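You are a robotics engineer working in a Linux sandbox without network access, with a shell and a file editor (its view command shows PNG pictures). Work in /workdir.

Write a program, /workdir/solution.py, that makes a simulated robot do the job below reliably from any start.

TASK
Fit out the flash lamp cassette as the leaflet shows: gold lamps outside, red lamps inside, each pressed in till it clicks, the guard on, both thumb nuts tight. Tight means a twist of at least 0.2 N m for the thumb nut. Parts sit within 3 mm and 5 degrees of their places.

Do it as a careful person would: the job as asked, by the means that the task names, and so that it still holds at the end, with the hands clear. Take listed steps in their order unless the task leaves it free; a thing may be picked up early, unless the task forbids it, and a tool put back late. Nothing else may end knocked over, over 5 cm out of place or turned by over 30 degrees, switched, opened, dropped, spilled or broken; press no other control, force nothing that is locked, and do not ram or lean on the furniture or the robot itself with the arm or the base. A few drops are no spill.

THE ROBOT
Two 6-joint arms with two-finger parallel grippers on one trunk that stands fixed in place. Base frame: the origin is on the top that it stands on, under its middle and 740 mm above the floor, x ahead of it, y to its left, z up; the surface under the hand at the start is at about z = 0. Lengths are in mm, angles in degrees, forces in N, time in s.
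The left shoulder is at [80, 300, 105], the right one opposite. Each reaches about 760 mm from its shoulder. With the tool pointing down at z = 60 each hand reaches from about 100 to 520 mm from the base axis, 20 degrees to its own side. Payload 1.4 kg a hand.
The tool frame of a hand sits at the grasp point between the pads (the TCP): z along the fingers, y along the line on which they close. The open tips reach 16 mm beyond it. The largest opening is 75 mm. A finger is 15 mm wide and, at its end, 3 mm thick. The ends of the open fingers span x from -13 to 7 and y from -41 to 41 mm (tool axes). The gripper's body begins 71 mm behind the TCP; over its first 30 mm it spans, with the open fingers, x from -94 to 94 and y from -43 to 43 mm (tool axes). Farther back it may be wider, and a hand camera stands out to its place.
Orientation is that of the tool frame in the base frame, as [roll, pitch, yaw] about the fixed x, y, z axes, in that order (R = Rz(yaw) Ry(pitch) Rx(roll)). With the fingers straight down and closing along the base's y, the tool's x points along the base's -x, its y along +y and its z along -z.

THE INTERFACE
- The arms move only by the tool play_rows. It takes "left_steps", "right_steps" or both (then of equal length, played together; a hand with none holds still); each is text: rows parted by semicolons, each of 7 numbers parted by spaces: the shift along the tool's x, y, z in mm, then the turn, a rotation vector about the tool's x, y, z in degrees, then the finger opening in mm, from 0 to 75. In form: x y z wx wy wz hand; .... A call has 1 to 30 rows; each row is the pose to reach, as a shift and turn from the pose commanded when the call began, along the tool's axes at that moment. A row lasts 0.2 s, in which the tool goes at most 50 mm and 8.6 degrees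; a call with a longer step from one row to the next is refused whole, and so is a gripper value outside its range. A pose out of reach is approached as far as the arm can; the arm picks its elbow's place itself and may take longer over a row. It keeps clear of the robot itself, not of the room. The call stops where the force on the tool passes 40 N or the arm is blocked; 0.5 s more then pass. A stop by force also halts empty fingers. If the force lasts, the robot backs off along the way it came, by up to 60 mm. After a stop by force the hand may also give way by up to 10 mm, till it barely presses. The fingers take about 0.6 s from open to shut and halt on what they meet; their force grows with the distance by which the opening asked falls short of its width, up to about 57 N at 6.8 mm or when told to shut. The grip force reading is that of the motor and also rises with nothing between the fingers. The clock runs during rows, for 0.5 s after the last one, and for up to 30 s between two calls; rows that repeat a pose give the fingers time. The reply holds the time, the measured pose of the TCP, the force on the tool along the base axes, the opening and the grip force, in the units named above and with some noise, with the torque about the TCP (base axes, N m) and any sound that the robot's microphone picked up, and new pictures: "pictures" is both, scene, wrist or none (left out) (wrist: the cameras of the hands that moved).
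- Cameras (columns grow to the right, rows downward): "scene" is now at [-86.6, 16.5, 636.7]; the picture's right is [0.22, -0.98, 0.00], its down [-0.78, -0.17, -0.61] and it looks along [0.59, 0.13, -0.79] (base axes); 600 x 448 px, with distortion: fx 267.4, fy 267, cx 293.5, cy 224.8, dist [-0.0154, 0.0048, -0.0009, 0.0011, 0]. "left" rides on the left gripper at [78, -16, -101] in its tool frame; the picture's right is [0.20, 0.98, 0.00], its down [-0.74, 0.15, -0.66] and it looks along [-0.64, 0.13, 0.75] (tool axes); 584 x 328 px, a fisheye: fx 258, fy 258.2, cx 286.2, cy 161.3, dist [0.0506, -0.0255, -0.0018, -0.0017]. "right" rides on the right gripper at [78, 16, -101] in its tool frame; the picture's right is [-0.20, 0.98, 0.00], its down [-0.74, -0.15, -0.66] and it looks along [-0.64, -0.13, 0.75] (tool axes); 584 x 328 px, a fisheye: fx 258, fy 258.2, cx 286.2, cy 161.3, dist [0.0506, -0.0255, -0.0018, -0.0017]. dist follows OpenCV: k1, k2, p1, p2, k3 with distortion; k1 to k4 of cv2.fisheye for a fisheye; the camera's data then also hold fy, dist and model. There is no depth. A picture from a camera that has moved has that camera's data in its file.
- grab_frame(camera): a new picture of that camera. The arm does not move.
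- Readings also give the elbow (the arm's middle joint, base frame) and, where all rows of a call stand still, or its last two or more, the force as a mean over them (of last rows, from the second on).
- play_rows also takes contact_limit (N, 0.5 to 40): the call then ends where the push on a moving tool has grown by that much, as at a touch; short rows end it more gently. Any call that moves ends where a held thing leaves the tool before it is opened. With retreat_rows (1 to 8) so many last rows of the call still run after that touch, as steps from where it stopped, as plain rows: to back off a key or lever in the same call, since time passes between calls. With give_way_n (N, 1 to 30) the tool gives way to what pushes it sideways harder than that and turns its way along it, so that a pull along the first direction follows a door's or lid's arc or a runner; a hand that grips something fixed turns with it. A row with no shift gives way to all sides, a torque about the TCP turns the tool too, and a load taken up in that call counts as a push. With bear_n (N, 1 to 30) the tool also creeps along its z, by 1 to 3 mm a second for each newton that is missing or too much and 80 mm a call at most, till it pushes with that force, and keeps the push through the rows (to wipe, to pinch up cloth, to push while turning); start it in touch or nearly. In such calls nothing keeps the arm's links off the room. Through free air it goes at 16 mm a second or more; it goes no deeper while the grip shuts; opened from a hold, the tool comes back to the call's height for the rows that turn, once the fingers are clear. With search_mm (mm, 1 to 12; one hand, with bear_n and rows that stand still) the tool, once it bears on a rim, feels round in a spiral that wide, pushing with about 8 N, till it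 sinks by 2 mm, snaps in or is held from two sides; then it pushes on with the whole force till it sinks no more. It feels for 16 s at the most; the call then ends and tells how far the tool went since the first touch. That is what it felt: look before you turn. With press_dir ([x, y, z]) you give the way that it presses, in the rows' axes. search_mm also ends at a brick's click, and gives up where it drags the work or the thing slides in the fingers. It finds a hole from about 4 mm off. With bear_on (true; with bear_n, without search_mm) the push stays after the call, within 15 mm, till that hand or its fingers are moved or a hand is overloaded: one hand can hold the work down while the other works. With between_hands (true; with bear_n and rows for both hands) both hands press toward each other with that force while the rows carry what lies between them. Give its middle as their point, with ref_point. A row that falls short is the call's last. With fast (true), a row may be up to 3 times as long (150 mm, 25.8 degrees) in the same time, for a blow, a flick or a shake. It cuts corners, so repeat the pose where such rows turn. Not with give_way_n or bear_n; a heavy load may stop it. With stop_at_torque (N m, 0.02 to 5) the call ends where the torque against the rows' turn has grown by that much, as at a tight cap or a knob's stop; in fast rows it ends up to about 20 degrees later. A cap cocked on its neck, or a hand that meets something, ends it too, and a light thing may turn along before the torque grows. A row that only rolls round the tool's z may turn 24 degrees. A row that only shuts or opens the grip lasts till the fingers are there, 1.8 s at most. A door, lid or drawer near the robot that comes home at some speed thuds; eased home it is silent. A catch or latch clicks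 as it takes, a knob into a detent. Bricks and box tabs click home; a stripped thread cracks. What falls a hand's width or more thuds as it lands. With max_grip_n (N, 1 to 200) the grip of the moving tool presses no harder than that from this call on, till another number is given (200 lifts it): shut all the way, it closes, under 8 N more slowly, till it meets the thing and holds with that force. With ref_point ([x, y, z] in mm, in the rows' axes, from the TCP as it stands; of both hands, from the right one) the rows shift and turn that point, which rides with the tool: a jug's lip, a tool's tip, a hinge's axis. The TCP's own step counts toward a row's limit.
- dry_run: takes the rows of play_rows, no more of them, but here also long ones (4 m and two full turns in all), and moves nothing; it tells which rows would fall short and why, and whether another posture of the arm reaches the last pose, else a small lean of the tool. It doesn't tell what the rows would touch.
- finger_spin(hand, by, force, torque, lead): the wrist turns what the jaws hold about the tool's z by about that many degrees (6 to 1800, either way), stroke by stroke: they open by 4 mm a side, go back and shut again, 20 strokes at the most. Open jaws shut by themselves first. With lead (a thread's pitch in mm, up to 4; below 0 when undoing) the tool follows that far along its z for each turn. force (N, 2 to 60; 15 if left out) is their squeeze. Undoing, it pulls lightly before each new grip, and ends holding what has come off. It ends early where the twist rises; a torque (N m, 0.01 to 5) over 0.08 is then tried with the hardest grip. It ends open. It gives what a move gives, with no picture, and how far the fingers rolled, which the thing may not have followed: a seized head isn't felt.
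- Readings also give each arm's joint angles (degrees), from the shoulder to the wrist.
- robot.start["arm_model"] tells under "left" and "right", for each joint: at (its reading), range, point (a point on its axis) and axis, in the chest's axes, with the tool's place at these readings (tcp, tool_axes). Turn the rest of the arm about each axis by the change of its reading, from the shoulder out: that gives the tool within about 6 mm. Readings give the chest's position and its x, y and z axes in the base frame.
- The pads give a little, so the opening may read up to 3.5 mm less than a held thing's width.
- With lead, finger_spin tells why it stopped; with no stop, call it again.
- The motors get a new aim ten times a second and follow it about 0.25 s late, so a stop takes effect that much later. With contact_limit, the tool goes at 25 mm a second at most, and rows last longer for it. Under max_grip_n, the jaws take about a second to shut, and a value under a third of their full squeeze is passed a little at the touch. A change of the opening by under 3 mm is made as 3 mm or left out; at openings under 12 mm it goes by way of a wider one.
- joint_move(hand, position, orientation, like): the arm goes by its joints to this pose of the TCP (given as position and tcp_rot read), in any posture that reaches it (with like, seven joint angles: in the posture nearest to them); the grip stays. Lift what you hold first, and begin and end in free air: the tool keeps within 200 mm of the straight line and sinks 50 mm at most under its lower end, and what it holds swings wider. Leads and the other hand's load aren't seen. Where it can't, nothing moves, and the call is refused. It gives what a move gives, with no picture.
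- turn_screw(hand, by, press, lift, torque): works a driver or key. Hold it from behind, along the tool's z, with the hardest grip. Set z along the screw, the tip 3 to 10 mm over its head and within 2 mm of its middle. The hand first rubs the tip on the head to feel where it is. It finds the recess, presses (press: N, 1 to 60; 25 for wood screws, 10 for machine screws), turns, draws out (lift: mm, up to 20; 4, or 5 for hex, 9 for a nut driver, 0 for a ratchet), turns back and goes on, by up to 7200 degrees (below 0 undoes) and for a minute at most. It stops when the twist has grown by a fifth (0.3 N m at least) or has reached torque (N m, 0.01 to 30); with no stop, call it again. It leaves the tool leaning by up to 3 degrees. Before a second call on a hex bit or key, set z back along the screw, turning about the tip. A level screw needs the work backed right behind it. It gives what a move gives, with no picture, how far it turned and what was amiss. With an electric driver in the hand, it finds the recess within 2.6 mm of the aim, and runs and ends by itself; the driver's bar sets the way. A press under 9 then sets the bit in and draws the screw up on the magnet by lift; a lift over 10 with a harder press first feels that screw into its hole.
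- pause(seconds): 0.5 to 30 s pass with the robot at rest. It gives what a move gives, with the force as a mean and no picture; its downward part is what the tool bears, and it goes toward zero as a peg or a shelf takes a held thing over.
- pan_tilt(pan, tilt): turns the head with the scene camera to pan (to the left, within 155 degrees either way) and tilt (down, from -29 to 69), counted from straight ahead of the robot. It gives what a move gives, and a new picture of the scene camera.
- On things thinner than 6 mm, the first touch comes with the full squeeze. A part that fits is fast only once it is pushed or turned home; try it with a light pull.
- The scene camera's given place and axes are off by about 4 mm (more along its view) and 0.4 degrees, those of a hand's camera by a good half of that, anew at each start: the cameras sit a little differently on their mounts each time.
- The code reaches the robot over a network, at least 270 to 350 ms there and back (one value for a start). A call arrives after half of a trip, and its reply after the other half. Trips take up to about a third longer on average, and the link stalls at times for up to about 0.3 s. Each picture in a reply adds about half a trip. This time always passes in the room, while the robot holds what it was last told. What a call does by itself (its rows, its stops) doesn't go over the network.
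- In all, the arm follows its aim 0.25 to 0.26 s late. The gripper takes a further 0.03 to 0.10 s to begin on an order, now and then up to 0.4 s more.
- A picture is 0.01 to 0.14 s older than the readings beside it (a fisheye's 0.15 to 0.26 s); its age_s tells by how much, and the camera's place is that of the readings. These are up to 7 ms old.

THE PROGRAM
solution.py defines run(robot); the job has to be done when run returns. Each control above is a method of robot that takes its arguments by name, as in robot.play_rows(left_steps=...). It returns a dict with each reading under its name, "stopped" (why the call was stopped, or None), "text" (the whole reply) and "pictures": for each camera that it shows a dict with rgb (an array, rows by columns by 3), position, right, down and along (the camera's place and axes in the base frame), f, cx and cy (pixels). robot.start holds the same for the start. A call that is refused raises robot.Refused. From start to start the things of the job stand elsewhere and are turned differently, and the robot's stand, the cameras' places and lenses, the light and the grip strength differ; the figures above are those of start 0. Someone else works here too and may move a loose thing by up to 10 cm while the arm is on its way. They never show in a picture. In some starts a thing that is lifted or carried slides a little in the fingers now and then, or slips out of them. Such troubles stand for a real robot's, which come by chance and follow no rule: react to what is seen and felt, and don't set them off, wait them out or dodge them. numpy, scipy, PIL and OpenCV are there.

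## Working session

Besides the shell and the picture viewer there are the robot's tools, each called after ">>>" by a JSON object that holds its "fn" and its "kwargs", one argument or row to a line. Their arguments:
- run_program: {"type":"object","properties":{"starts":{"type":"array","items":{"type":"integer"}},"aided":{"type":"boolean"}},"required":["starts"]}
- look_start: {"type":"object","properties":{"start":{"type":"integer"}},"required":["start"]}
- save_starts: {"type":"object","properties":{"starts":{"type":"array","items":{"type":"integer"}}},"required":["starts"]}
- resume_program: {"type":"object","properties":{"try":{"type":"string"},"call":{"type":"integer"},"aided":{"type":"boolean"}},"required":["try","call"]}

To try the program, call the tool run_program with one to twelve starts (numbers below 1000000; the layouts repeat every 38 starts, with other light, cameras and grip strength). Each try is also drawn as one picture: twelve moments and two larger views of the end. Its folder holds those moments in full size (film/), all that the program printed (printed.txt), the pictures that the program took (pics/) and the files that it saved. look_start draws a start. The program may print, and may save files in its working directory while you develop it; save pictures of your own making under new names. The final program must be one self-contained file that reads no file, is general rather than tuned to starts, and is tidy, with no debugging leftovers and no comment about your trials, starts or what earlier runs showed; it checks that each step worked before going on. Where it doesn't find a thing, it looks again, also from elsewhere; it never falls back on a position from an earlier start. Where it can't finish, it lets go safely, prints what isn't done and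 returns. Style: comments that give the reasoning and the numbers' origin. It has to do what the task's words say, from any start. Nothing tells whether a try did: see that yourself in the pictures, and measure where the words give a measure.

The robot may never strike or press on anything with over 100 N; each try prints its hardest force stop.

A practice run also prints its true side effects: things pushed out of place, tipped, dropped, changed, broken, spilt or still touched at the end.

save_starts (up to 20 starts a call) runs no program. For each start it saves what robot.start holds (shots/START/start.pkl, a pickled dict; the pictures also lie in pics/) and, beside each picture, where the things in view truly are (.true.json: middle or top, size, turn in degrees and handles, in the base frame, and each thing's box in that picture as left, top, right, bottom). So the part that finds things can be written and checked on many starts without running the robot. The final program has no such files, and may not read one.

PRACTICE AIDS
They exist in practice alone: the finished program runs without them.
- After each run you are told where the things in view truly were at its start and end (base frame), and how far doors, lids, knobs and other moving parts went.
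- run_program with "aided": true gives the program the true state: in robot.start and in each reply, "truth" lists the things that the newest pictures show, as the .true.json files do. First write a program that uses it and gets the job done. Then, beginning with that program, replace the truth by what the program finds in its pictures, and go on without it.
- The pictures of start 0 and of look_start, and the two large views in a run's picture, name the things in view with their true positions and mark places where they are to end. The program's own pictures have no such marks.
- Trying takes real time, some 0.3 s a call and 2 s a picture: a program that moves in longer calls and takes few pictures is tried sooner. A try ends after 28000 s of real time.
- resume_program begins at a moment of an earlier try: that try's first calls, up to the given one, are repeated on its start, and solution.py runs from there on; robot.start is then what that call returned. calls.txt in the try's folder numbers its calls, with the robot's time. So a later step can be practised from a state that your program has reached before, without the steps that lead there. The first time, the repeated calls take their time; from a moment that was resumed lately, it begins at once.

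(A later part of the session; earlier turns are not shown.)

```bash
cd /workdir && cat src/d_* src/f_* src/g_* dev/devtools.py
```

```text
# ---------------------------------------------------------------- an arm's geometry

class Linkage:
    """One arm as robot.start["arm_model"] gives it: base turn, three parallel pitch joints,
    wrist yaw and roll. (The model's third joint is locked.)"""

    JOINTS = [0, 1, 3, 4, 5, 6]
    SQUARE = np.array([0.0, 0, 90, 0, 90, 0])    # upper arm upright, all beyond it level
    # The controller keeps the hand off the arm's own foot and upper arm. To 5 mm, dry_run answers
    # as if it kept these balls off two slim boxes (half sizes). A ball is the tool's x, y, z and
    # a radius; on a finger, y counts from the inner face.
    HAND_BALLS = np.array([(88, -20, -138, 46), (71, -19, -119, 51), (-67, -4, -69, 85), (-43, 15, -163, 46)])
    FINGER_BALLS = np.array([(-3, 3, -22, 45), (-8, 14, -69, 48)])
    FOOT_BOX, UPPER_BOX = (8, 80, 57), (18, 5, 137)

    def __init__(self, start, side):
        model, chest = start["arm_model"][side], np.array(start["chest position"], float)
        self.limits, self.at, self.points, axes = (
            np.array(model[key], float)[self.JOINTS] for key in ("range", "at", "point", "axis"))
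        self.limits[2, 0] = 28      # the elbow is straight at 14 degrees and hard to steer near that
        self.points, self.axes = self.points + chest, unit(axes)
        self.tool = pose(model["tcp"] + chest, Rotation.from_matrix(np.array(model["tool_axes"]).T).as_matrix())
        # Restate the model in the square posture, where all axes lie along the base frame's.
        points, axes = self.joint_lines(self.SQUARE)
        tool = self.forward(self.SQUARE)
        self.at, self.points, self.axes = self.SQUARE, points, axes.round()
        self.tool = pose(tool[:3, 3], tool[:3, :3].round())
        self.senses = self.axes.sum(1)      # the two arms count some of their joints in opposite ways
        self.foot = points[0] * (1, 1, 0)
        self.points[:5, 1], self.points[4:, 2] = self.foot[1], points[3, 2]
        self.points[5], self.points[2, 0] = self.points[4], points[1, 0]
        self.shoulder, self.upper, self.fore, self.link = np.diff(
            [self.foot, *self.points[1:5]], axis=0)[:, ::2]
        self.hand = (self.tool[:3, 3] - self.points[4]) @ self.tool[:3, :3]

    def _motions(self, angles):
        motions = [np.eye(4)]
        for point, axis, angle in zip(self.points, self.axes, np.moveaxis(angles - self.at, -1, 0)):
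            motions.append(motions[-1] @ about(point, np.multiply.outer(angle, axis)))
        return motions

    def forward(self, angles):
        return self._motions(angles)[-1] @ self.tool

    def joint_lines(self, angles):
        motions = np.array(self._motions(angles)[:6])
        return (carry(motions, self.points[:, None])[:, 0],
                (motions[:, :3, :3] @ self.axes[..., None])[..., 0])

    def solve(self, tool):
        """Joint angles for tool poses, elbow up; not numbers where out of reach."""
        axes = tool[..., :3, :3]
        wrist = tool[..., :3, 3] - axes @ self.hand - self.foot
        out = unit(wrist * (1, 1, 0))
        fingers = axes[..., 2]
        swing = np.arcsin(np.clip((fingers * np.cross(Z, out)).sum(-1), -1, 1))
        dip = np.arctan2(-fingers[..., 2], (fingers * out).sum(-1))
        ahead = length(wrist[..., :2]) - self.link[0] * np.cos(dip) - self.shoulder[0]
        above = wrist[..., 2] + self.link[0] * np.sin(dip) - self.shoulder[1]
        span, upper, fore = np.hypot(ahead, above), length(self.upper), length(self.fore)
        with np.errstate(invalid="ignore"):
            shoulder = np.arctan2(ahead, above) - np.arccos((upper ** 2 + span ** 2 - fore ** 2) / (2 * upper * span))
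            elbow = np.arccos((span ** 2 - upper ** 2 - fore ** 2) / (2 * upper * fore))
        elbow = elbow + np.arctan2(self.fore[1], self.fore[0]) - np.pi / 2
        back = out * np.sin(dip)[..., None] + np.multiply.outer(np.cos(dip), Z)
        roll = np.arctan2((axes[..., 1] * back).sum(-1), -(axes[..., 0] * back).sum(-1))
        angles = np.stack([np.radians(heading(out)), shoulder, elbow, dip - shoulder - elbow, swing, roll], -1)
        return self.SQUARE + np.degrees(angles) * self.senses

    def room(self, angles):
        """Degrees left to the nearest joint limit."""
        return np.nan_to_num(np.minimum(angles - self.limits[:, 0], self.limits[:, 1] - angles).min(-1), nan=-99)

    def own_room(self, angles, opening):
        """Millimetres left between the hand and the arm's own foot and upper arm."""
        finger = self.FINGER_BALLS + (0, opening / 2, 0, 0)
        balls = np.concatenate([self.HAND_BALLS * (1, np.sign(self.foot[1]), 1, 1), finger, finger * (1, -1, 1, 1)])
        motions = self._motions(angles)
        centres = carry(motions[-1] @ self.tool, balls[:, :3])
        beyond = [np.abs(centres - self.foot) - self.FOOT_BOX,
                  np.abs(carry(inverse(motions[2]), centres) - self.points[1:3].mean(0)) - self.UPPER_BOX]
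        return (length(np.maximum(beyond, 0)).min(0) - balls[:, 3]).min(-1)

    def weight_torques(self, angles):
        """Rough torque of the links' weight about each joint in N m, to which the sag is proportional."""
        points, axes = self.joint_lines(angles)
        hand = carry(self.forward(angles), np.array([[-25, 0, -80]]))[0]
        masses = [(1, 1.4, points[1:3].mean(0)), (2, 1.0, points[2:4].mean(0)),
                  (3, 0.45, points[3:5].mean(0)), (4, 0.4, points[5]), (5, 0.75, hand)]
        return sum(np.where(np.arange(6) <= joint, (np.cross(at - points, -Z) * axes).sum(1), 0) * kg * 0.0098
                   for joint, kg, at in masses)


# ---------------------------------------------------------------- an arm

# The hand cameras' usual places in the tool's axes: shift and rotation vector.
MOUNTS = {"left": (78.27, -16.11, -100.57, -34.34, -27.97, 74.70),
          "right": (78.04, 16.29, -100.92, -29.51, -36.26, 96.82)}
SLACK = np.array([0.6, 0.6, 0.6, 0.15, 0.15, 0.15])     # what the error model leaves unexplained


class ArmErrors:
    """Where an arm's tool and camera truly are, given its readings."""

    def __init__(self, start, side, estimate):
        self.side, self.estimate, self.linkage = side, estimate, Linkage(start, side)
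        self.offsets = estimate.add([3, 3, 3, 4, 3, 3])
        self.sag = estimate.add([0, 0.04, 0.05, 0.3, 0.3, 0], [0, 0.05, 0.05, 0.45, 0.45, 0])   # degrees per N m
        self.lash = estimate.add([0.06], -0.1)      # the base joint's link trails its motor
        self.stand = estimate.add([8, 4, 3, 0.6, 0.8, 0])
        self.mount = estimate.add([2, 2, 2, 0.25, 0.25, 0.25])
        self.slack = estimate.add(SLACK)
        self.fingers = [Thing(estimate, "finger", FINGERS[end]) for end in ENDS]
        self.angles, self.table = None, TABLE_RGB

    def note(self, reply, command=None):
        """Take a reply's readings. The command tells which way the base joint is being drawn."""
        self.read = pose(reply[self.side + "_position"],
                         Rotation.from_euler("xyz", reply[self.side + "_tcp_rot"], degrees=True).as_matrix())
        self.width = reply[self.side + "_gripper_width"]
        angles = self.linkage.solve(self.read)
        lag = 0 if command is None else self.linkage.solve(command)[0] - angles[0]
        self.pull = np.clip(np.nan_to_num(lag) / 0.15, -1, 1)
        if self.angles is not None:
            keep = np.exp(-length(angles - self.angles) / 60)
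            self.estimate.loosen(self.slack, SLACK * np.sqrt(1 - keep ** 2), keep)
        self.angles, self.torques = angles, self.linkage.weight_torques(angles)
        for end, finger in zip(ENDS, self.fingers):
            finger.put(pose(Y * end * self.width / 2), np.zeros(6), self)

    def _stand(self, x):
        return pose(self.linkage.foot) @ nudge(x[..., self.stand]) @ pose(-self.linkage.foot)

    def _joint_errors(self, x, torques):
        return x[..., self.offsets] + x[..., self.sag] * torques + x[..., self.lash] * self.pull * np.eye(6)[0]

    def at(self, x=None, angles=None):
        """The tool's true pose now, or roughly what it would be at other joint readings."""
        x = self.estimate.x if x is None else x
        angles = self.angles if angles is None else angles
        tool = self.linkage.forward(angles + self._joint_errors(x, self.torques))
        return self._stand(x) @ tool @ nudge(x[..., self.slack])

    def foot(self):
        """Where the arm's column truly stands."""
        return self.linkage.foot + self.estimate.x[self.stand][:3]

    def tips_height(self, x=None):
        return carry(self.at(x), finger_tips(self.width))[..., 2].min(-1)

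    def camera(self, x):
        return self.at(x) @ nudge(MOUNTS[self.side]) @ nudge(x[..., self.mount])

    def view(self, picture):
        x = self.estimate.x
        into_camera = inverse(self.camera(x))
        view = View(picture, self.camera, x, [(f.shape, into_camera @ f.at()) for f in self.fingers], self.table)
        self.table = view.table
        self.estimate.loosen(self.slack, SLACK / 4)
        return view


class Arm(ArmErrors):
    """Moves one arm to true poses."""

    ROW_MM, ROW_DEGREES, MOST_ROWS = 45.0, 8.0, 30      # a little inside play_rows' limits
    STIFFNESS = np.array([1.4, 1.4, 1.4, 0.17, 0.17, 0.17])     # N m per degree, from force and joint readings

    def __init__(self, robot, side, estimate):
        super().__init__(robot.start, side, estimate)
        self.robot, self.opening = robot, 75.0
        self.note(robot.start)
        self.command, self.reply = self.read, robot.start
        self.load, self.taken_at, self.clicks = None, None, 0
        # The hand's corners in the tool's axes: those of the gripper's body and of the camera's case.
        self.body = np.concatenate([grid((-94, -45, 5), (-43, 43), [-71]),
                                    carry(nudge(MOUNTS[side]), grid((-21, 21), (-21, 21), (-23, 0)))])
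        # Joint angles from which the base can turn freely, high over all that lies on the table.
        self.cruise = self.linkage.solve(hand_pose(self.linkage.foot + (300, 0, 135), 0, 10))

    def angles_for(self, tool):
        """The joint readings at which the tool truly is at this pose."""
        x = self.estimate.x
        angles = self.linkage.solve(inverse(self._stand(x)) @ tool)
        if np.isnan(angles).any():
            raise Trouble(f"a pose is out of the {self.side} arm's reach")
        angles -= x[self.offsets] + x[self.sag] * self.linkage.weight_torques(angles)
        keep = np.exp(-length(angles - self.angles) / 60)
        finer = self.linkage.solve(self.linkage.forward(angles) @ inverse(nudge(keep * x[self.slack])))
        return np.where(np.isnan(finer).any(), angles, finer)

    def aim(self, tool):
        """The read pose to command for a true pose."""
        return self.linkage.forward(self.angles_for(tool))

    def postures(self, tools):
        """The true and, roughly, the read joint angles at these poses. Both count where room is
        short: the controller's limits go by the readings, while stops and bodies do not."""
        x = self.estimate.x
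        angles = self.linkage.solve(inverse(self._stand(x)) @ tools)
        return np.array([angles, angles - x[self.offsets]])

    def room(self, tools):
        return self.linkage.room(self.postures(tools)).min(0)

    def own_room(self, tools, opening):
        true, read = self.linkage.own_room(self.postures(tools), opening)
        return np.minimum(true + 10, read)      # the controller keeps at least that much to spare

    def _rows(self, poses):
        return {self.side + "_steps": "; ".join(
            " ".join(f"{value:.2f}" for value in (*row, self.opening)) for row in gap(self.command, np.array(poses)))}

    def first_short(self, poses):
        """The number of the first read pose that the controller would not reach, or None."""
        short = re.search(r"fall short: row (\d+)", self.robot.dry_run(**self._rows(poses))["text"])
        return short and int(short[1]) - 1

    def play(self, poses, opening=None, look=False, free=True, may_stop=False, **options):
        """Play read poses as rows, and give the last reply.

        Rows count from the commanded pose, which is not reported. While the tool is `free`,
        we take that pose to lie most of the way to the reading: then the next move also undoes
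        most of this one's lag. In touch, that would only make it push harder each time."""
        self.opening = self.opening if opening is None else opening
        for first in range(0, len(poses), self.MOST_ROWS):
            part = poses[first:first + self.MOST_ROWS]
            last = first + self.MOST_ROWS >= len(poses)
            self.reply = self.robot.play_rows(
                pictures="wrist" if look and last else "none", **self._rows(part), **options)
            self.note(self.reply, part[-1])
            lag = gap(self.read, part[-1])
            short = "out of reach" in self.reply["text"] and (length(lag[:3]) > 10 or length(lag[3:]) > 4)
            mishap = self.reply["stopped"] or (free and short and "short of its goal")
            trust = 0.0 if mishap else 0.3 if last and free else 1.0
            self.command = self.read @ nudge(trust * lag)
            self.clicks += "snap" in str(self.reply.get("heard"))
            trace(self, len(part), options)  # DEV
            if mishap:
                break
        if self.load and (self.width < self.load.width - 4 or "left the tool" in (self.reply["stopped"] or "")):
            part, self.load = self.load, None
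            part.lose()
            raise Trouble(f"the {part.name} has slipped out of the fingers")
        if mishap and not may_stop:
            raise Trouble(f"the {self.side} arm was {mishap}")
        return self.reply

    def rows_along(self, poses, speed):
        """Rows that follow a finely given path, as fast as allowed, easing in and out."""
        steps = gap(poses[:-1], poses[1:])
        cost = np.cumsum(np.maximum(length(steps[:, :3]) / self.ROW_MM, length(steps[:, 3:]) / self.ROW_DEGREES))
        pace = np.r_[0.5, np.ones(int(cost[-1] / speed)), 0.5]
        marks = np.cumsum(pace) / pace.sum() * cost[-1]
        places = np.interp(marks, np.r_[0, cost], np.arange(len(poses)))
        before = np.minimum(places.astype(int), len(steps) - 1)
        return list(poses[before] @ nudge(steps[before] * (places - before)[:, None]))

    def arrive(self, rows, settle=False, **options):
        """Play rows and come to rest. Friction holds the joints up to half a degree short.
        To `settle`, a fading shake lets them creep to the command, to about 0.5 mm at the tool."""
        shake = 0.6 * np.linspace(1, 0.15, 8) * np.resize([1, -1], 8)
        shaken = self.linkage.forward(self.linkage.solve(rows[-1]) + np.outer(shake, [1, 1, -1, 1, 1, 1]))
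        return self.play(rows + list(shaken) * settle + [rows[-1]] * 2, **options)

    def slide(self, tool, speed=0.5, **options):
        """Go in a straight line."""
        steps = np.linspace(0, 1, 12)[:, None] * gap(self.command, self.aim(tool))
        return self.arrive(self.rows_along(self.command @ nudge(steps), speed), **options)

    def joint_path(self, postures):
        postures = [self.angles, *postures]
        return np.concatenate([np.linspace(a, b, 25) for a, b in zip(postures, postures[1:])])

    def swing(self, postures, **options):
        """Go by the joints through the postures."""
        poses = self.linkage.forward(self.joint_path(postures))
        poses[0] = self.command
        return self.arrive(self.rows_along(poses, 1.0), **options)

    def stay(self, rows=3, **options):
        return self.play([self.command] * rows, free=False, **options)

    def push(self, touch, start, end, **options):
        """Go from one downward force to another. `touch` is the command that barely touches.

        Each joint is a spring, so each is wound by its share of the force. A command that only went
        deeper would bend the soft wrist and pry sideways; this one also unwinds to a known pose."""
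        angles = self.linkage.solve(touch)
        points, axes = self.linkage.joint_lines(angles)
        levers = (np.cross(touch[:3, 3] - points, -Z) * axes).sum(1) / 1000
        forces = np.linspace(start, end, int(abs(end - start) / 4) + 2)[1:]
        rows = self.linkage.forward(angles + np.outer(forces, levers / self.STIFFNESS))
        return self.arrive(list(rows), free=False, **options)

    def twist(self):
        """The torque in N m against a clockwise turn. It is taken about the tool's z, where the
        roll joint alone bears it: the other joints' friction would swamp it."""
        return -float(np.array(self.reply[self.side + "_torque"]) @ self.read[:3, 2])

    def picture(self):
        """The hand camera's view, from the last reply if that has one."""
        pictures = self.reply.get("pictures") or {}
        if self.side not in pictures:
            pictures = self.robot.grab_frame(camera=self.side)["pictures"]
        return self.view(pictures[self.side])


import pickle, time, os
np.set_printoptions(precision=1, suppress=True, linewidth=220)
_LOG = open('log.txt', 'w', buffering=1); _N = [0]
NAMES = {'red': 'quartz lamp', 'gold': 'quartz lamp', 'guard': 'lamp guard', 'nut': 'thumb nut', 'cassette': 'lamp cassette'}
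def log(*a): print(*a, file=_LOG)
def trace(arm, n, options):
    s = arm.side; T = arm.at(); reply = arm.reply
    opts = {k: v for k, v in options.items() if not k.endswith('_steps') and k != 'press_dir'}
    log('  [%6.1f] %s %2d' % (reply['time'], s[0], n), T[:3, 3], 'F', np.array(reply.get(s + '_mean force', reply[s + '_force'])), 'w %.1f g %.0f tw %.2f' % (arm.width, reply[s + '_grasp_force'], arm.twist()), opts or '', (reply['stopped'] or '')[:90], reply.get('heard') or '', reply['text'].partition('as far as the arm can:')[2].split('\n')[0][:110])
def logplan(part, plan):
    g = np.where((part.grips == plan.grip).all((1, 2)))[0][0]
    log('PLAN', part.kind, plan.arm.side, 'home' if plan.home else 'RELAY', 'cost %.1f' % plan.cost, {k: float(getattr(part, k)[g]) for k in ('_pitch', '_roll', '_back') if hasattr(part, k)}, plan.source[:2, 3], '->', plan.target[:2, 3], plan.sweep)
def true_things(reply, name):
    T = reply.get('truth')
    T = T['things'] if isinstance(T, dict) and 'things' in T else T
    if isinstance(T, dict): T = [t for v in T.values() for t in (v['things'] if isinstance(v, dict) else v)]
    return [t for t in (T or []) if t['name'] == name]
def keep(job, arm, view, things, tag=''):
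    im = cv2.resize((255 * (view.rgb[:, :, ::-1] / 255) ** .75).astype(np.uint8), None, fx=2, fy=2, interpolation=cv2.INTER_CUBIC)
    for t in things:
        if not hasattr(t, 'seen'): continue
        spots, across, colours, distance, found, _, share = t.seen
        for s, d, f in zip(spots, distance, found):
            cv2.circle(im, tuple((((s + .5) * 2 - .5) * 16).round().astype(int)), 14, (0, 255, 0) if f and abs(d) < 1.2 else (0, 0, 255), -1, cv2.LINE_AA, 4)
    text = '%03d %s ' % (_N[0], tag) + ' '.join('%s %.2f/%d' % (t.kind[:4], t.seen[-1], len(t.seen[0])) for t in things if hasattr(t, 'seen'))
    cv2.putText(im, text, (5, im.shape[0] - 10), 0, .8, (0, 255, 255), 2)
    cv2.imwrite('k%03d.jpg' % _N[0], im, [cv2.IMWRITE_JPEG_QUALITY, 80]); _N[0] += 1
    errs = []
    C = true_things(arm.reply, 'lamp cassette') or true_things(job.robot.start, 'lamp cassette')
    for t in things:
        L = true_things(arm.reply, NAMES.get(t.kind))
        if L:
            mid = carry(t.at(), np.array([[0, 0, {'cassette': 27, 'guard': 10, 'nut': 9}.get(t.kind, 0)]]))[0]
            u = min(L, key=lambda u: length(np.array(u['centre']) - mid)); c = np.array(u['centre'])
            if t.kind == 'cassette' or not t.holder: errs.append('%s %s/%d/%d err %s' % (t.kind[:4], c.astype(int), u['yaw'], u['tilt'], mid - c) if len(things) == 1 else '')
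            else:
                ce = job.cassette.at(); ct = job.cassette.alike(flat_pose(*C[0]['centre'][:2], 0, C[0]['yaw'])); a, b = carry(inverse(ce), mid[None])[0], carry(inverse(ct), c[None])[0]
                errs.append('%s in cass %s tilt %d err %s' % (t.kind[:4], b, u['tilt'], a - b))
    log('  pic', text, '|', ' '.join(errs))
    for t in things:
        if hasattr(t, 'seen'): del t.seen
def mark(view, piece, scenery): fit_outlines(piece.estimate, view, [piece], scenery)
_OPS = open('ops.pkl', 'wb'); _DEPTH = [0]; _THINGS = []
def _enc(v):
    if isinstance(v, Thing): return ('thing', v.block.start)
    if isinstance(v, ArmErrors): return ('arm', v.side)
    if callable(v) and hasattr(v, '__self__'): return ('tips', v.__self__.side)
    if isinstance(v, list): return [_enc(u) for u in v]
    if isinstance(v, dict) and 'time' in v: return ('reply', v['time'])
    return None if isinstance(v, (Job, Filter)) else v
def note_op(name, *a, **k): pickle.dump((name, [_enc(v) for v in a], k), _OPS); _OPS.flush()
def _wrap(cls, name):
    f = getattr(cls, name)
    def g(*a, **k):
        if not _DEPTH[0]: note_op(cls.__name__ + '.' + name, *a, **k)
        _DEPTH[0] += 1
        try: return f(*a, **k)
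        finally: _DEPTH[0] -= 1
    setattr(cls, name, g)
for _c, _n in ((Job, '__init__'), (ArmErrors, 'note'), (Filter, 'loosen'), (Filter, 'learn'), (Thing, 'put'), (Thing, 'doubt'), (Job, 'see'), (Job, 'find')):
    if _n == '__init__':
        _init = Job.__init__
        def _quiet(s, r): _DEPTH[0] += 1; _init(s, r); _DEPTH[0] -= 1
        Job.__init__ = _quiet
    else: _wrap(_c, _n)
class Rec:
    """Records all replies; after resume_program it first replays those of the try named in REPLAY."""
    def __init__(s, robot):
        s.r, s.Refused, s.start, s.old = robot, robot.Refused, robot.start, []
        s.out = open('rec.pkl', 'wb')
        if robot.start['time'] > 0.5:
            f = open(REPLAY, 'rb'); s.start = pickle.load(f)[1]
            while True:
                try: rec = pickle.load(f)
                except EOFError: break
                if rec[1].get('time', 0) > robot.start['time'] + .05: break
                s.old.append(rec)
            log('replaying', len(s.old))
        pickle.dump(('start', s.start), s.out)
    def __getattr__(s, name):
        def call(**k):
            if s.old:
                n, reply = s.old.pop(0)[:2]
                if n != name: log('REPLAY MISMATCH', n, name)
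                if not s.old: log('--- live from here')
            else: reply = getattr(s.r, name)(**k)
            pickle.dump((name, dict(reply), k), s.out); s.out.flush(); return reply
        return call
```

>>> {"fn": "run_program", "kwargs": {
  "starts": [10,21,37,18,7,20],
  "aided": true
}}

```text
start 10: the program ran to its end; ended at 1026 s after 346 calls; force stops 0; side effects: none; picture: runs/029_start10/film.png
truly, at the start (base frame, mm): lamp cassette middle [365.0, 18.0, 27.0], turned -88.0 degrees; lamp guard middle [428.0, 371.0, 10.0], turned -90.0 degrees; quartz lamp middle [315.0, -324.0, 9.0], turned 77.0 degrees; quartz lamp middle [150.0, 67.0, 9.0], turned 85.0 degrees; quartz lamp middle [399.0, -282.0, 9.0], turned -94.0 degrees; quartz lamp middle [658.0, -238.0, 9.0], turned -150.0 degrees; quartz lamp middle [486.0, -278.0, 9.0], turned -114.0 degrees; thumb nut middle [197.0, 342.0, 9.0], turned 147.0 degrees; leaflet middle [674.0, 115.0, 133.0], turned -86.0 degrees; terminal block middle [666.0, -508.0, 12.0], turned 98.0 degrees; terminal block middle [718.0, -500.0, 12.0], turned 91.0 degrees; parts bin middle [719.0, -510.0, 38.0], turned -86.0 degrees; terminal block middle [770.0, -516.0, 12.0], turned 97.0 degrees
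truly, at the end (base frame, mm): lamp cassette middle [365.0, 18.0, 27.0], turned -88.0 degrees; lamp guard middle [365.0, 18.0, 50.0], turned -88.0 degrees; quartz lamp middle [441.0, 20.0, 24.0], turned 92.0 degrees; quartz lamp middle [365.0, 18.0, 24.0], turned 91.0 degrees; quartz lamp middle [403.0, 19.0, 24.0], turned -88.0 degrees; quartz lamp middle [327.0, 17.0, 24.0], turned -88.0 degrees; quartz lamp middle [289.0, 16.0, 24.0], turned -88.0 degrees; thumb nut middle [362.0, 143.0, 53.0], turned -53.0 degrees; thumb nut middle [369.0, -107.0, 53.0], turned 5.0 degrees
The cassette is fitted out.

start 21: the program ran to its end; ended at 673 s after 255 calls; force stops 0; side effects: none; picture: runs/029_start21/film.png
truly, at the start (base frame, mm): lamp cassette middle [428.0, 131.0, 27.0], turned -112.0 degrees; lamp guard middle [432.0, 511.0, 10.0], turned 71.0 degrees; quartz lamp middle [93.0, -46.0, 9.0], turned -86.0 degrees; quartz lamp middle [316.0, -303.0, 9.0], turned 140.0 degrees; quartz lamp middle [297.0, -117.0, 9.0], turned 162.0 degrees; quartz lamp middle [531.0, -287.0, 9.0], turned -107.0 degrees; quartz lamp middle [451.0, -167.0, 9.0], turned 81.0 degrees; thumb nut middle [177.0, 202.0, 9.0], turned 50.0 degrees; parts bin middle [719.0, -460.0, 38.0], turned -86.0 degrees; leaflet middle [726.0, 49.0, 133.0], turned -92.0 degrees
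truly, at the end (base frame, mm): lamp cassette middle [428.0, 131.0, 27.0], turned -112.0 degrees; lamp guard middle [432.0, 511.0, 10.0], turned 71.0 degrees; quartz lamp middle [93.0, -46.0, 9.0], turned -86.0 degrees; quartz lamp middle [345.0, -288.0, 8.0], turned 132.0 degrees; quartz lamp middle [428.0, 131.0, 24.0], turned -112.0 degrees; quartz lamp middle [531.0, -287.0, 9.0], turned -107.0 degrees; quartz lamp middle [451.0, -167.0, 9.0], turned 81.0 degrees; thumb nut middle [133.0, 365.0, 9.0], turned -110.0 degrees; thumb nut middle [177.0, 202.0, 9.0], turned 50.0 degrees
Trying again: the red lamp has slipped out of the fingers.
Trying again: the red lamp is not where it should be.
Trying again: the red lamp is not where it should be.
Trying again: the red lamp stays up on the rim of its place.
Trying again: the red lamp is not where it should be.
Trying again: the red lamp is not where it should be.
Trying again: the red lamp is not where it should be.
Trying again: the red lamp stays up on the rim of its place.
Stopped: the red lamp could not be fitted. Not fitted: red lamp, red lamp, gold lamp, gold lamp, guard, thumb nut, thumb nut.

start 37: the program ran to its end; ended at 899 s after 299 calls; force stops 0; side effects: none; picture: runs/029_start37/film.png
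truly, at the start (base frame, mm): lamp cassette middle [341.0, 115.0, 27.0], turned 50.0 degrees; lamp guard middle [398.0, 526.0, 10.0], turned -50.0 degrees; quartz lamp middle [333.0, -270.0, 9.0], turned 86.0 degrees; quartz lamp middle [235.0, -298.0, 9.0], turned -70.0 degrees; quartz lamp middle [381.0, -181.0, 9.0], turned -88.0 degrees; quartz lamp middle [615.0, -290.0, 9.0], turned -130.0 degrees; quartz lamp middle [480.0, -245.0, 9.0], turned -86.0 degrees; thumb nut middle [108.0, 411.0, 9.0], turned -104.0 degrees; thumb nut middle [206.0, 435.0, 9.0], turned -167.0 degrees; parts bin middle [719.0, -460.0, 38.0], turned -86.0 degrees
truly, at the end (base frame, mm): lamp cassette middle [341.0, 115.0, 27.0], turned 50.0 degrees; lamp guard middle [341.0, 115.0, 50.0], turned -130.0 degrees; quartz lamp middle [399.0, 66.0, 24.0], turned 50.0 degrees; quartz lamp middle [341.0, 115.0, 24.0], turned 50.0 degrees; quartz lamp middle [370.0, 91.0, 24.0], turned -130.0 degrees; quartz lamp middle [311.0, 140.0, 24.0], turned -130.0 degrees; quartz lamp middle [282.0, 164.0, 24.0], turned -130.0 degrees; thumb nut middle [421.0, 211.0, 53.0], turned -146.0 degrees; thumb nut middle [260.0, 19.0, 53.0], turned -123.0 degrees
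The cassette is fitted out.

start 18: the program ran to its end; ended at 953 s after 332 calls; force stops 0; side effects: none; picture: runs/029_start18/film.png
truly, at the start (base frame, mm): lamp cassette middle [383.0, 239.0, 27.0], turned -5.0 degrees; lamp guard middle [543.0, 475.0, 10.0], turned 179.0 degrees; quartz lamp middle [442.0, 42.0, 9.0], turned 178.0 degrees; quartz lamp middle [219.0, -147.0, 9.0], turned -84.0 degrees; quartz lamp middle [339.0, -188.0, 9.0], turned -103.0 degrees; quartz lamp middle [538.0, -132.0, 9.0], turned -85.0 degrees; quartz lamp middle [449.0, -206.0, 9.0], turned -116.0 degrees; thumb nut middle [204.0, 447.0, 9.0], turned -122.0 degrees; thumb nut middle [563.0, 243.0, 9.0], turned -125.0 degrees; leaflet middle [710.0, 94.0, 133.0], turned -94.0 degrees; parts bin middle [719.0, -460.0, 38.0], turned -86.0 degrees
truly, at the end (base frame, mm): lamp cassette middle [383.0, 239.0, 27.0], turned -5.0 degrees; lamp guard middle [382.0, 239.0, 50.0], turned -4.0 degrees; quartz lamp middle [389.0, 314.0, 24.0], turned 175.0 degrees; quartz lamp middle [383.0, 239.0, 24.0], turned -5.0 degrees; quartz lamp middle [386.0, 277.0, 24.0], turned -5.0 degrees; quartz lamp middle [380.0, 201.0, 24.0], turned -5.0 degrees; quartz lamp middle [377.0, 163.0, 24.0], turned 175.0 degrees; thumb nut middle [507.0, 229.0, 53.0], turned -29.0 degrees; thumb nut middle [258.0, 249.0, 53.0], turned 115.0 degrees
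The cassette is fitted out.

start 7: the program ran to its end; ended at 844 s after 293 calls; force stops 0; side effects: none; picture: runs/029_start7/film.png
truly, at the start (base frame, mm): lamp cassette middle [369.0, 220.0, 27.0], turned -6.0 degrees; lamp guard middle [407.0, 594.0, 10.0], turned 81.0 degrees; quartz lamp middle [342.0, -150.0, 9.0], turned -88.0 degrees; quartz lamp middle [107.0, -109.0, 9.0], turned -11.0 degrees; quartz lamp middle [436.0, -114.0, 9.0], turned -90.0 degrees; quartz lamp middle [546.0, 66.0, 9.0], turned -89.0 degrees; quartz lamp middle [597.0, -190.0, 9.0], turned -140.0 degrees; thumb nut middle [249.0, 598.0, 9.0], turned -135.0 degrees; thumb nut middle [145.0, 260.0, 9.0], turned 45.0 degrees; terminal block middle [666.0, -358.0, 12.0], turned 98.0 degrees; leaflet middle [698.0, 164.0, 133.0], turned -88.0 degrees; terminal block middle [718.0, -350.0, 12.0], turned 91.0 degrees; parts bin middle [719.0, -360.0, 38.0], turned -86.0 degrees; terminal block middle [770.0, -366.0, 12.0], turned 97.0 degrees
truly, at the end (base frame, mm): lamp cassette middle [369.0, 220.0, 27.0], turned -6.0 degrees; lamp guard middle [370.0, 221.0, 50.0], turned -6.0 degrees; quartz lamp middle [377.0, 296.0, 24.0], turned -6.0 degrees; quartz lamp middle [369.0, 220.0, 24.0], turned -6.0 degrees; quartz lamp middle [373.0, 258.0, 24.0], turned -6.0 degrees; quartz lamp middle [365.0, 183.0, 24.0], turned -6.0 degrees; quartz lamp middle [361.0, 145.0, 24.0], turned 174.0 degrees; thumb nut middle [245.0, 233.0, 53.0], turned -37.0 degrees; thumb nut middle [494.0, 208.0, 53.0], turned -24.0 degrees
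The cassette is fitted out.

start 20: the program ran to its end; ended at 1170 s after 399 calls; force stops 0; side effects: none; picture: runs/029_start20/film.png
truly, at the start (base frame, mm): lamp cassette middle [402.0, 264.0, 27.0], turned -7.0 degrees; lamp guard middle [390.0, 620.0, 10.0], turned 174.0 degrees; quartz lamp middle [364.0, -125.0, 9.0], turned -74.0 degrees; quartz lamp middle [281.0, -177.0, 9.0], turned 82.0 degrees; quartz lamp middle [155.0, -23.0, 9.0], turned 68.0 degrees; quartz lamp middle [520.0, -138.0, 9.0], turned -101.0 degrees; quartz lamp middle [437.0, -84.0, 9.0], turned -93.0 degrees; thumb nut middle [151.0, 255.0, 9.0], turned 95.0 degrees; thumb nut middle [273.0, 426.0, 9.0], turned -14.0 degrees; terminal block middle [666.0, -358.0, 12.0], turned 98.0 degrees; leaflet middle [718.0, 228.0, 133.0], turned -85.0 degrees; terminal block middle [718.0, -350.0, 12.0], turned 91.0 degrees; parts bin middle [719.0, -360.0, 38.0], turned -86.0 degrees; terminal block middle [770.0, -366.0, 12.0], turned 97.0 degrees
truly, at the end (base frame, mm): lamp cassette middle [402.0, 264.0, 27.0], turned -7.0 degrees; lamp guard middle [403.0, 265.0, 50.0], turned 173.0 degrees; quartz lamp middle [411.0, 339.0, 24.0], turned -7.0 degrees; quartz lamp middle [407.0, 302.0, 24.0], turned 173.0 degrees; quartz lamp middle [402.0, 264.0, 24.0], turned 173.0 degrees; quartz lamp middle [398.0, 226.0, 24.0], turned 173.0 degrees; quartz lamp middle [394.0, 188.0, 24.0], turned -7.0 degrees; thumb nut middle [278.0, 278.0, 53.0], turned 172.0 degrees; thumb nut middle [526.0, 249.0, 53.0], turned 29.0 degrees
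Trying again: the red lamp stays up on the rim of its place.
Trying again: the red lamp stays up on the rim of its place.
The cassette is fitted out.
```

```bash
cd /workdir && cp solution.py v/sol_029.py && cat dev/sm.py; python3 dev/t59.py 029; grep -n "TROUBLE\|PLAN\|DONE" runs/029_start21/log.txt | cut -c1-200
```

```text
# summary of tries: python3 dev/sm.py 022
import glob,re,sys,numpy as np
for d in sorted(glob.glob('/workdir/runs/%s*'%sys.argv[1]),key=lambda d:(d.split('_')[0],int(d.split('start')[-1]))):
    L=open(d+'/log.txt').read().split('\n'); out=[]; tips=[]; sh=[]
    for i,l in enumerate(L):
        if l.startswith('PLAN'): w=l.split(); out.append('\n   %s%s%s'%(w[1][:2],w[2][0].upper(),'>' if w[3]=='RELAY' else '') if 0 else '%s%s%s(%s)'%(w[1][:2],w[2][0].upper(),'>' if w[3]=='RELAY' else '',w[5]))
        elif l.startswith('  tips'): tips.append(float(l.split()[-1]))
        elif l.startswith('over') and re.match(r'over \[ *\S+ +\S+ +-',l):
            v=[float(a) for a in re.findall(r'\[([^\]]*)\]',l)[1].split()]; out.append('z'+'/'.join('%.0f'%a for a in v[2::3]))
        elif l.startswith('clicked'): w=l.split(); out.append('c%s@%s'%(w[1],w[3]))
        elif l.startswith('  refused'): out.append('x')
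        elif l.startswith('TROUBLE'): out.append('!!['+l[8:]+']@%d'%i)
        elif l.startswith('STOPPED'): out.append(l)
        elif l.startswith('DONE'):
            if 'nut' in l: out.append('t'+[m for m in L[:i] if m.startswith('probe')][-1].split()[-1])
            out.append('|')
    print(d.split('/')[-1],'tips %.1f..%.1f'%(min(tips or [0]),max(tips or [0])),' '.join(out))
l 10 9 err [-0.6  0.5  0.4] [0.5 0.4 0.3] true x 0.8 0.7 hand x 0.3 0.5 tries [9]
l 15 3 err [-1.2  0.2  0.5] [0.1 0.3 0.6] true x 1.1 0.1 hand x 0.7 0.5 tries [3]
l 20 2 err [-0.4  0.9  0.9] [0.2 0.3 0.1] true x 0.4 0.4 hand x -0.2 0.3 tries [2]
l 25 1 err [-2.8  0.8  1.5] [0. 0. 0.] true x 2.8 0.0 hand x -0.6 0.0 tries [0 0 0 1]
l 30 2 err [-1.8  1.2  0.9] [1.4 0.1 0.5] true x 1.6 1.2 hand x 0.0 0.2 tries [1 0 0 1]
r 10 6 err [-0.9 -0.5  0.1] [0.7 0.6 0.4] true x 0.6 0.8 hand x 0.7 0.4 tries [6]
r 15 3 err [-0.8  0.3  0.6] [0.9 0.2 0.6] true x 0.9 1.2 hand x 0.9 0.4 tries [3]
r 20 1 err [-1.  -0.8 -0.1] [0. 0. 0.] true x 0.9 0.0 hand x -2.3 0.0 tries [1]
r 25 3 err [-1.  -2.   0.3] [0.4 1.2 0.3] true x 0.9 0.4 hand x -0.4 0.2 tries [1 0 0 2]
l [25.  18.  54.  -2.8  0.8  1.5  2.8 -0.6] (np.int64(4), '029_start20', np.float64(2.5), np.float64(12.6))
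l [30.  18.  54.  -3.2  1.1  1.3  2.8 -0.2] (np.int64(4), '029_start20', np.float64(2.1), np.float64(12.7))
r [25.  -6.  42.  -1.3 -3.1  0.2  1.2 -0.3] (np.int64(4), '029_start21', np.float64(7.7), np.float64(7.0))
r [25.  -6.  42.  -1.2 -2.6 -0.   1.2 -0.7] (np.int64(4), '029_start21', np.float64(8.3), np.float64(13.2))
[[ 1.  -0.1 -0.1 -0.9  0.2]
 [-0.1  1.   0.3  0.2  0.1]
 [-0.1  0.3  1.   0.1 -0. ]
 [-0.9  0.2  0.1  1.  -0.2]
 [ 0.2  0.1 -0.  -0.2  1. ]]
30:PLAN red left home cost 0.0 {'_pitch': 10.0, '_roll': 0.0, '_back': 42.0} [ 295.3 -120.6] -> [421.8 129.5] 0.0
68:DONE red lamp
76:PLAN red right home cost 0.3 {'_pitch': 25.0, '_roll': 0.0, '_back': 42.0} [ 313.  -306.4] -> [457.9 115.7] 0.0
85:TROUBLE the red lamp has slipped out of the fingers
90:PLAN red right home cost 2.3 {'_pitch': 25.0, '_roll': 0.0, '_back': 42.0} [ 286.3 -299.8] -> [456.9 116.5] 0.0
102:TROUBLE the red lamp is not where it should be
119:PLAN red right home cost 0.4 {'_pitch': 20.0, '_roll': -6.0, '_back': 54.0} [ 291.3 -295.8] -> [456.  117.1] 0.0
131:TROUBLE the red lamp is not where it should be
148:PLAN red right home cost 0.4 {'_pitch': 25.0, '_roll': -6.0, '_back': 42.0} [ 296.  -291.7] -> [455.2 117.6] 0.0
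220:TROUBLE the red lamp stays up on the rim of its place
237:PLAN red right home cost 0.4 {'_pitch': 20.0, '_roll': -6.0, '_back': 54.0} [ 308.1 -290.4] -> [453.8 117.6] 0.0
249:TROUBLE the red lamp is not where it should be
266:PLAN red right home cost 0.3 {'_pitch': 25.0, '_roll': 0.0, '_back': 42.0} [ 320.3 -290.2] -> [452.4 118.3] 0.0
278:TROUBLE the red lamp is not where it should be
295:PLAN red right home cost 0.4 {'_pitch': 20.0, '_roll': -6.0, '_back': 54.0} [ 321.6 -289.6] -> [451.5 118.7] 0.0
307:TROUBLE the red lamp is not where it should be
324:PLAN red right home cost 0.4 {'_pitch': 25.0, '_roll': -6.0, '_back': 42.0} [ 328.3 -289.8] -> [451.  118.8] 0.0
396:TROUBLE the red lamp stays up on the rim of its place
```

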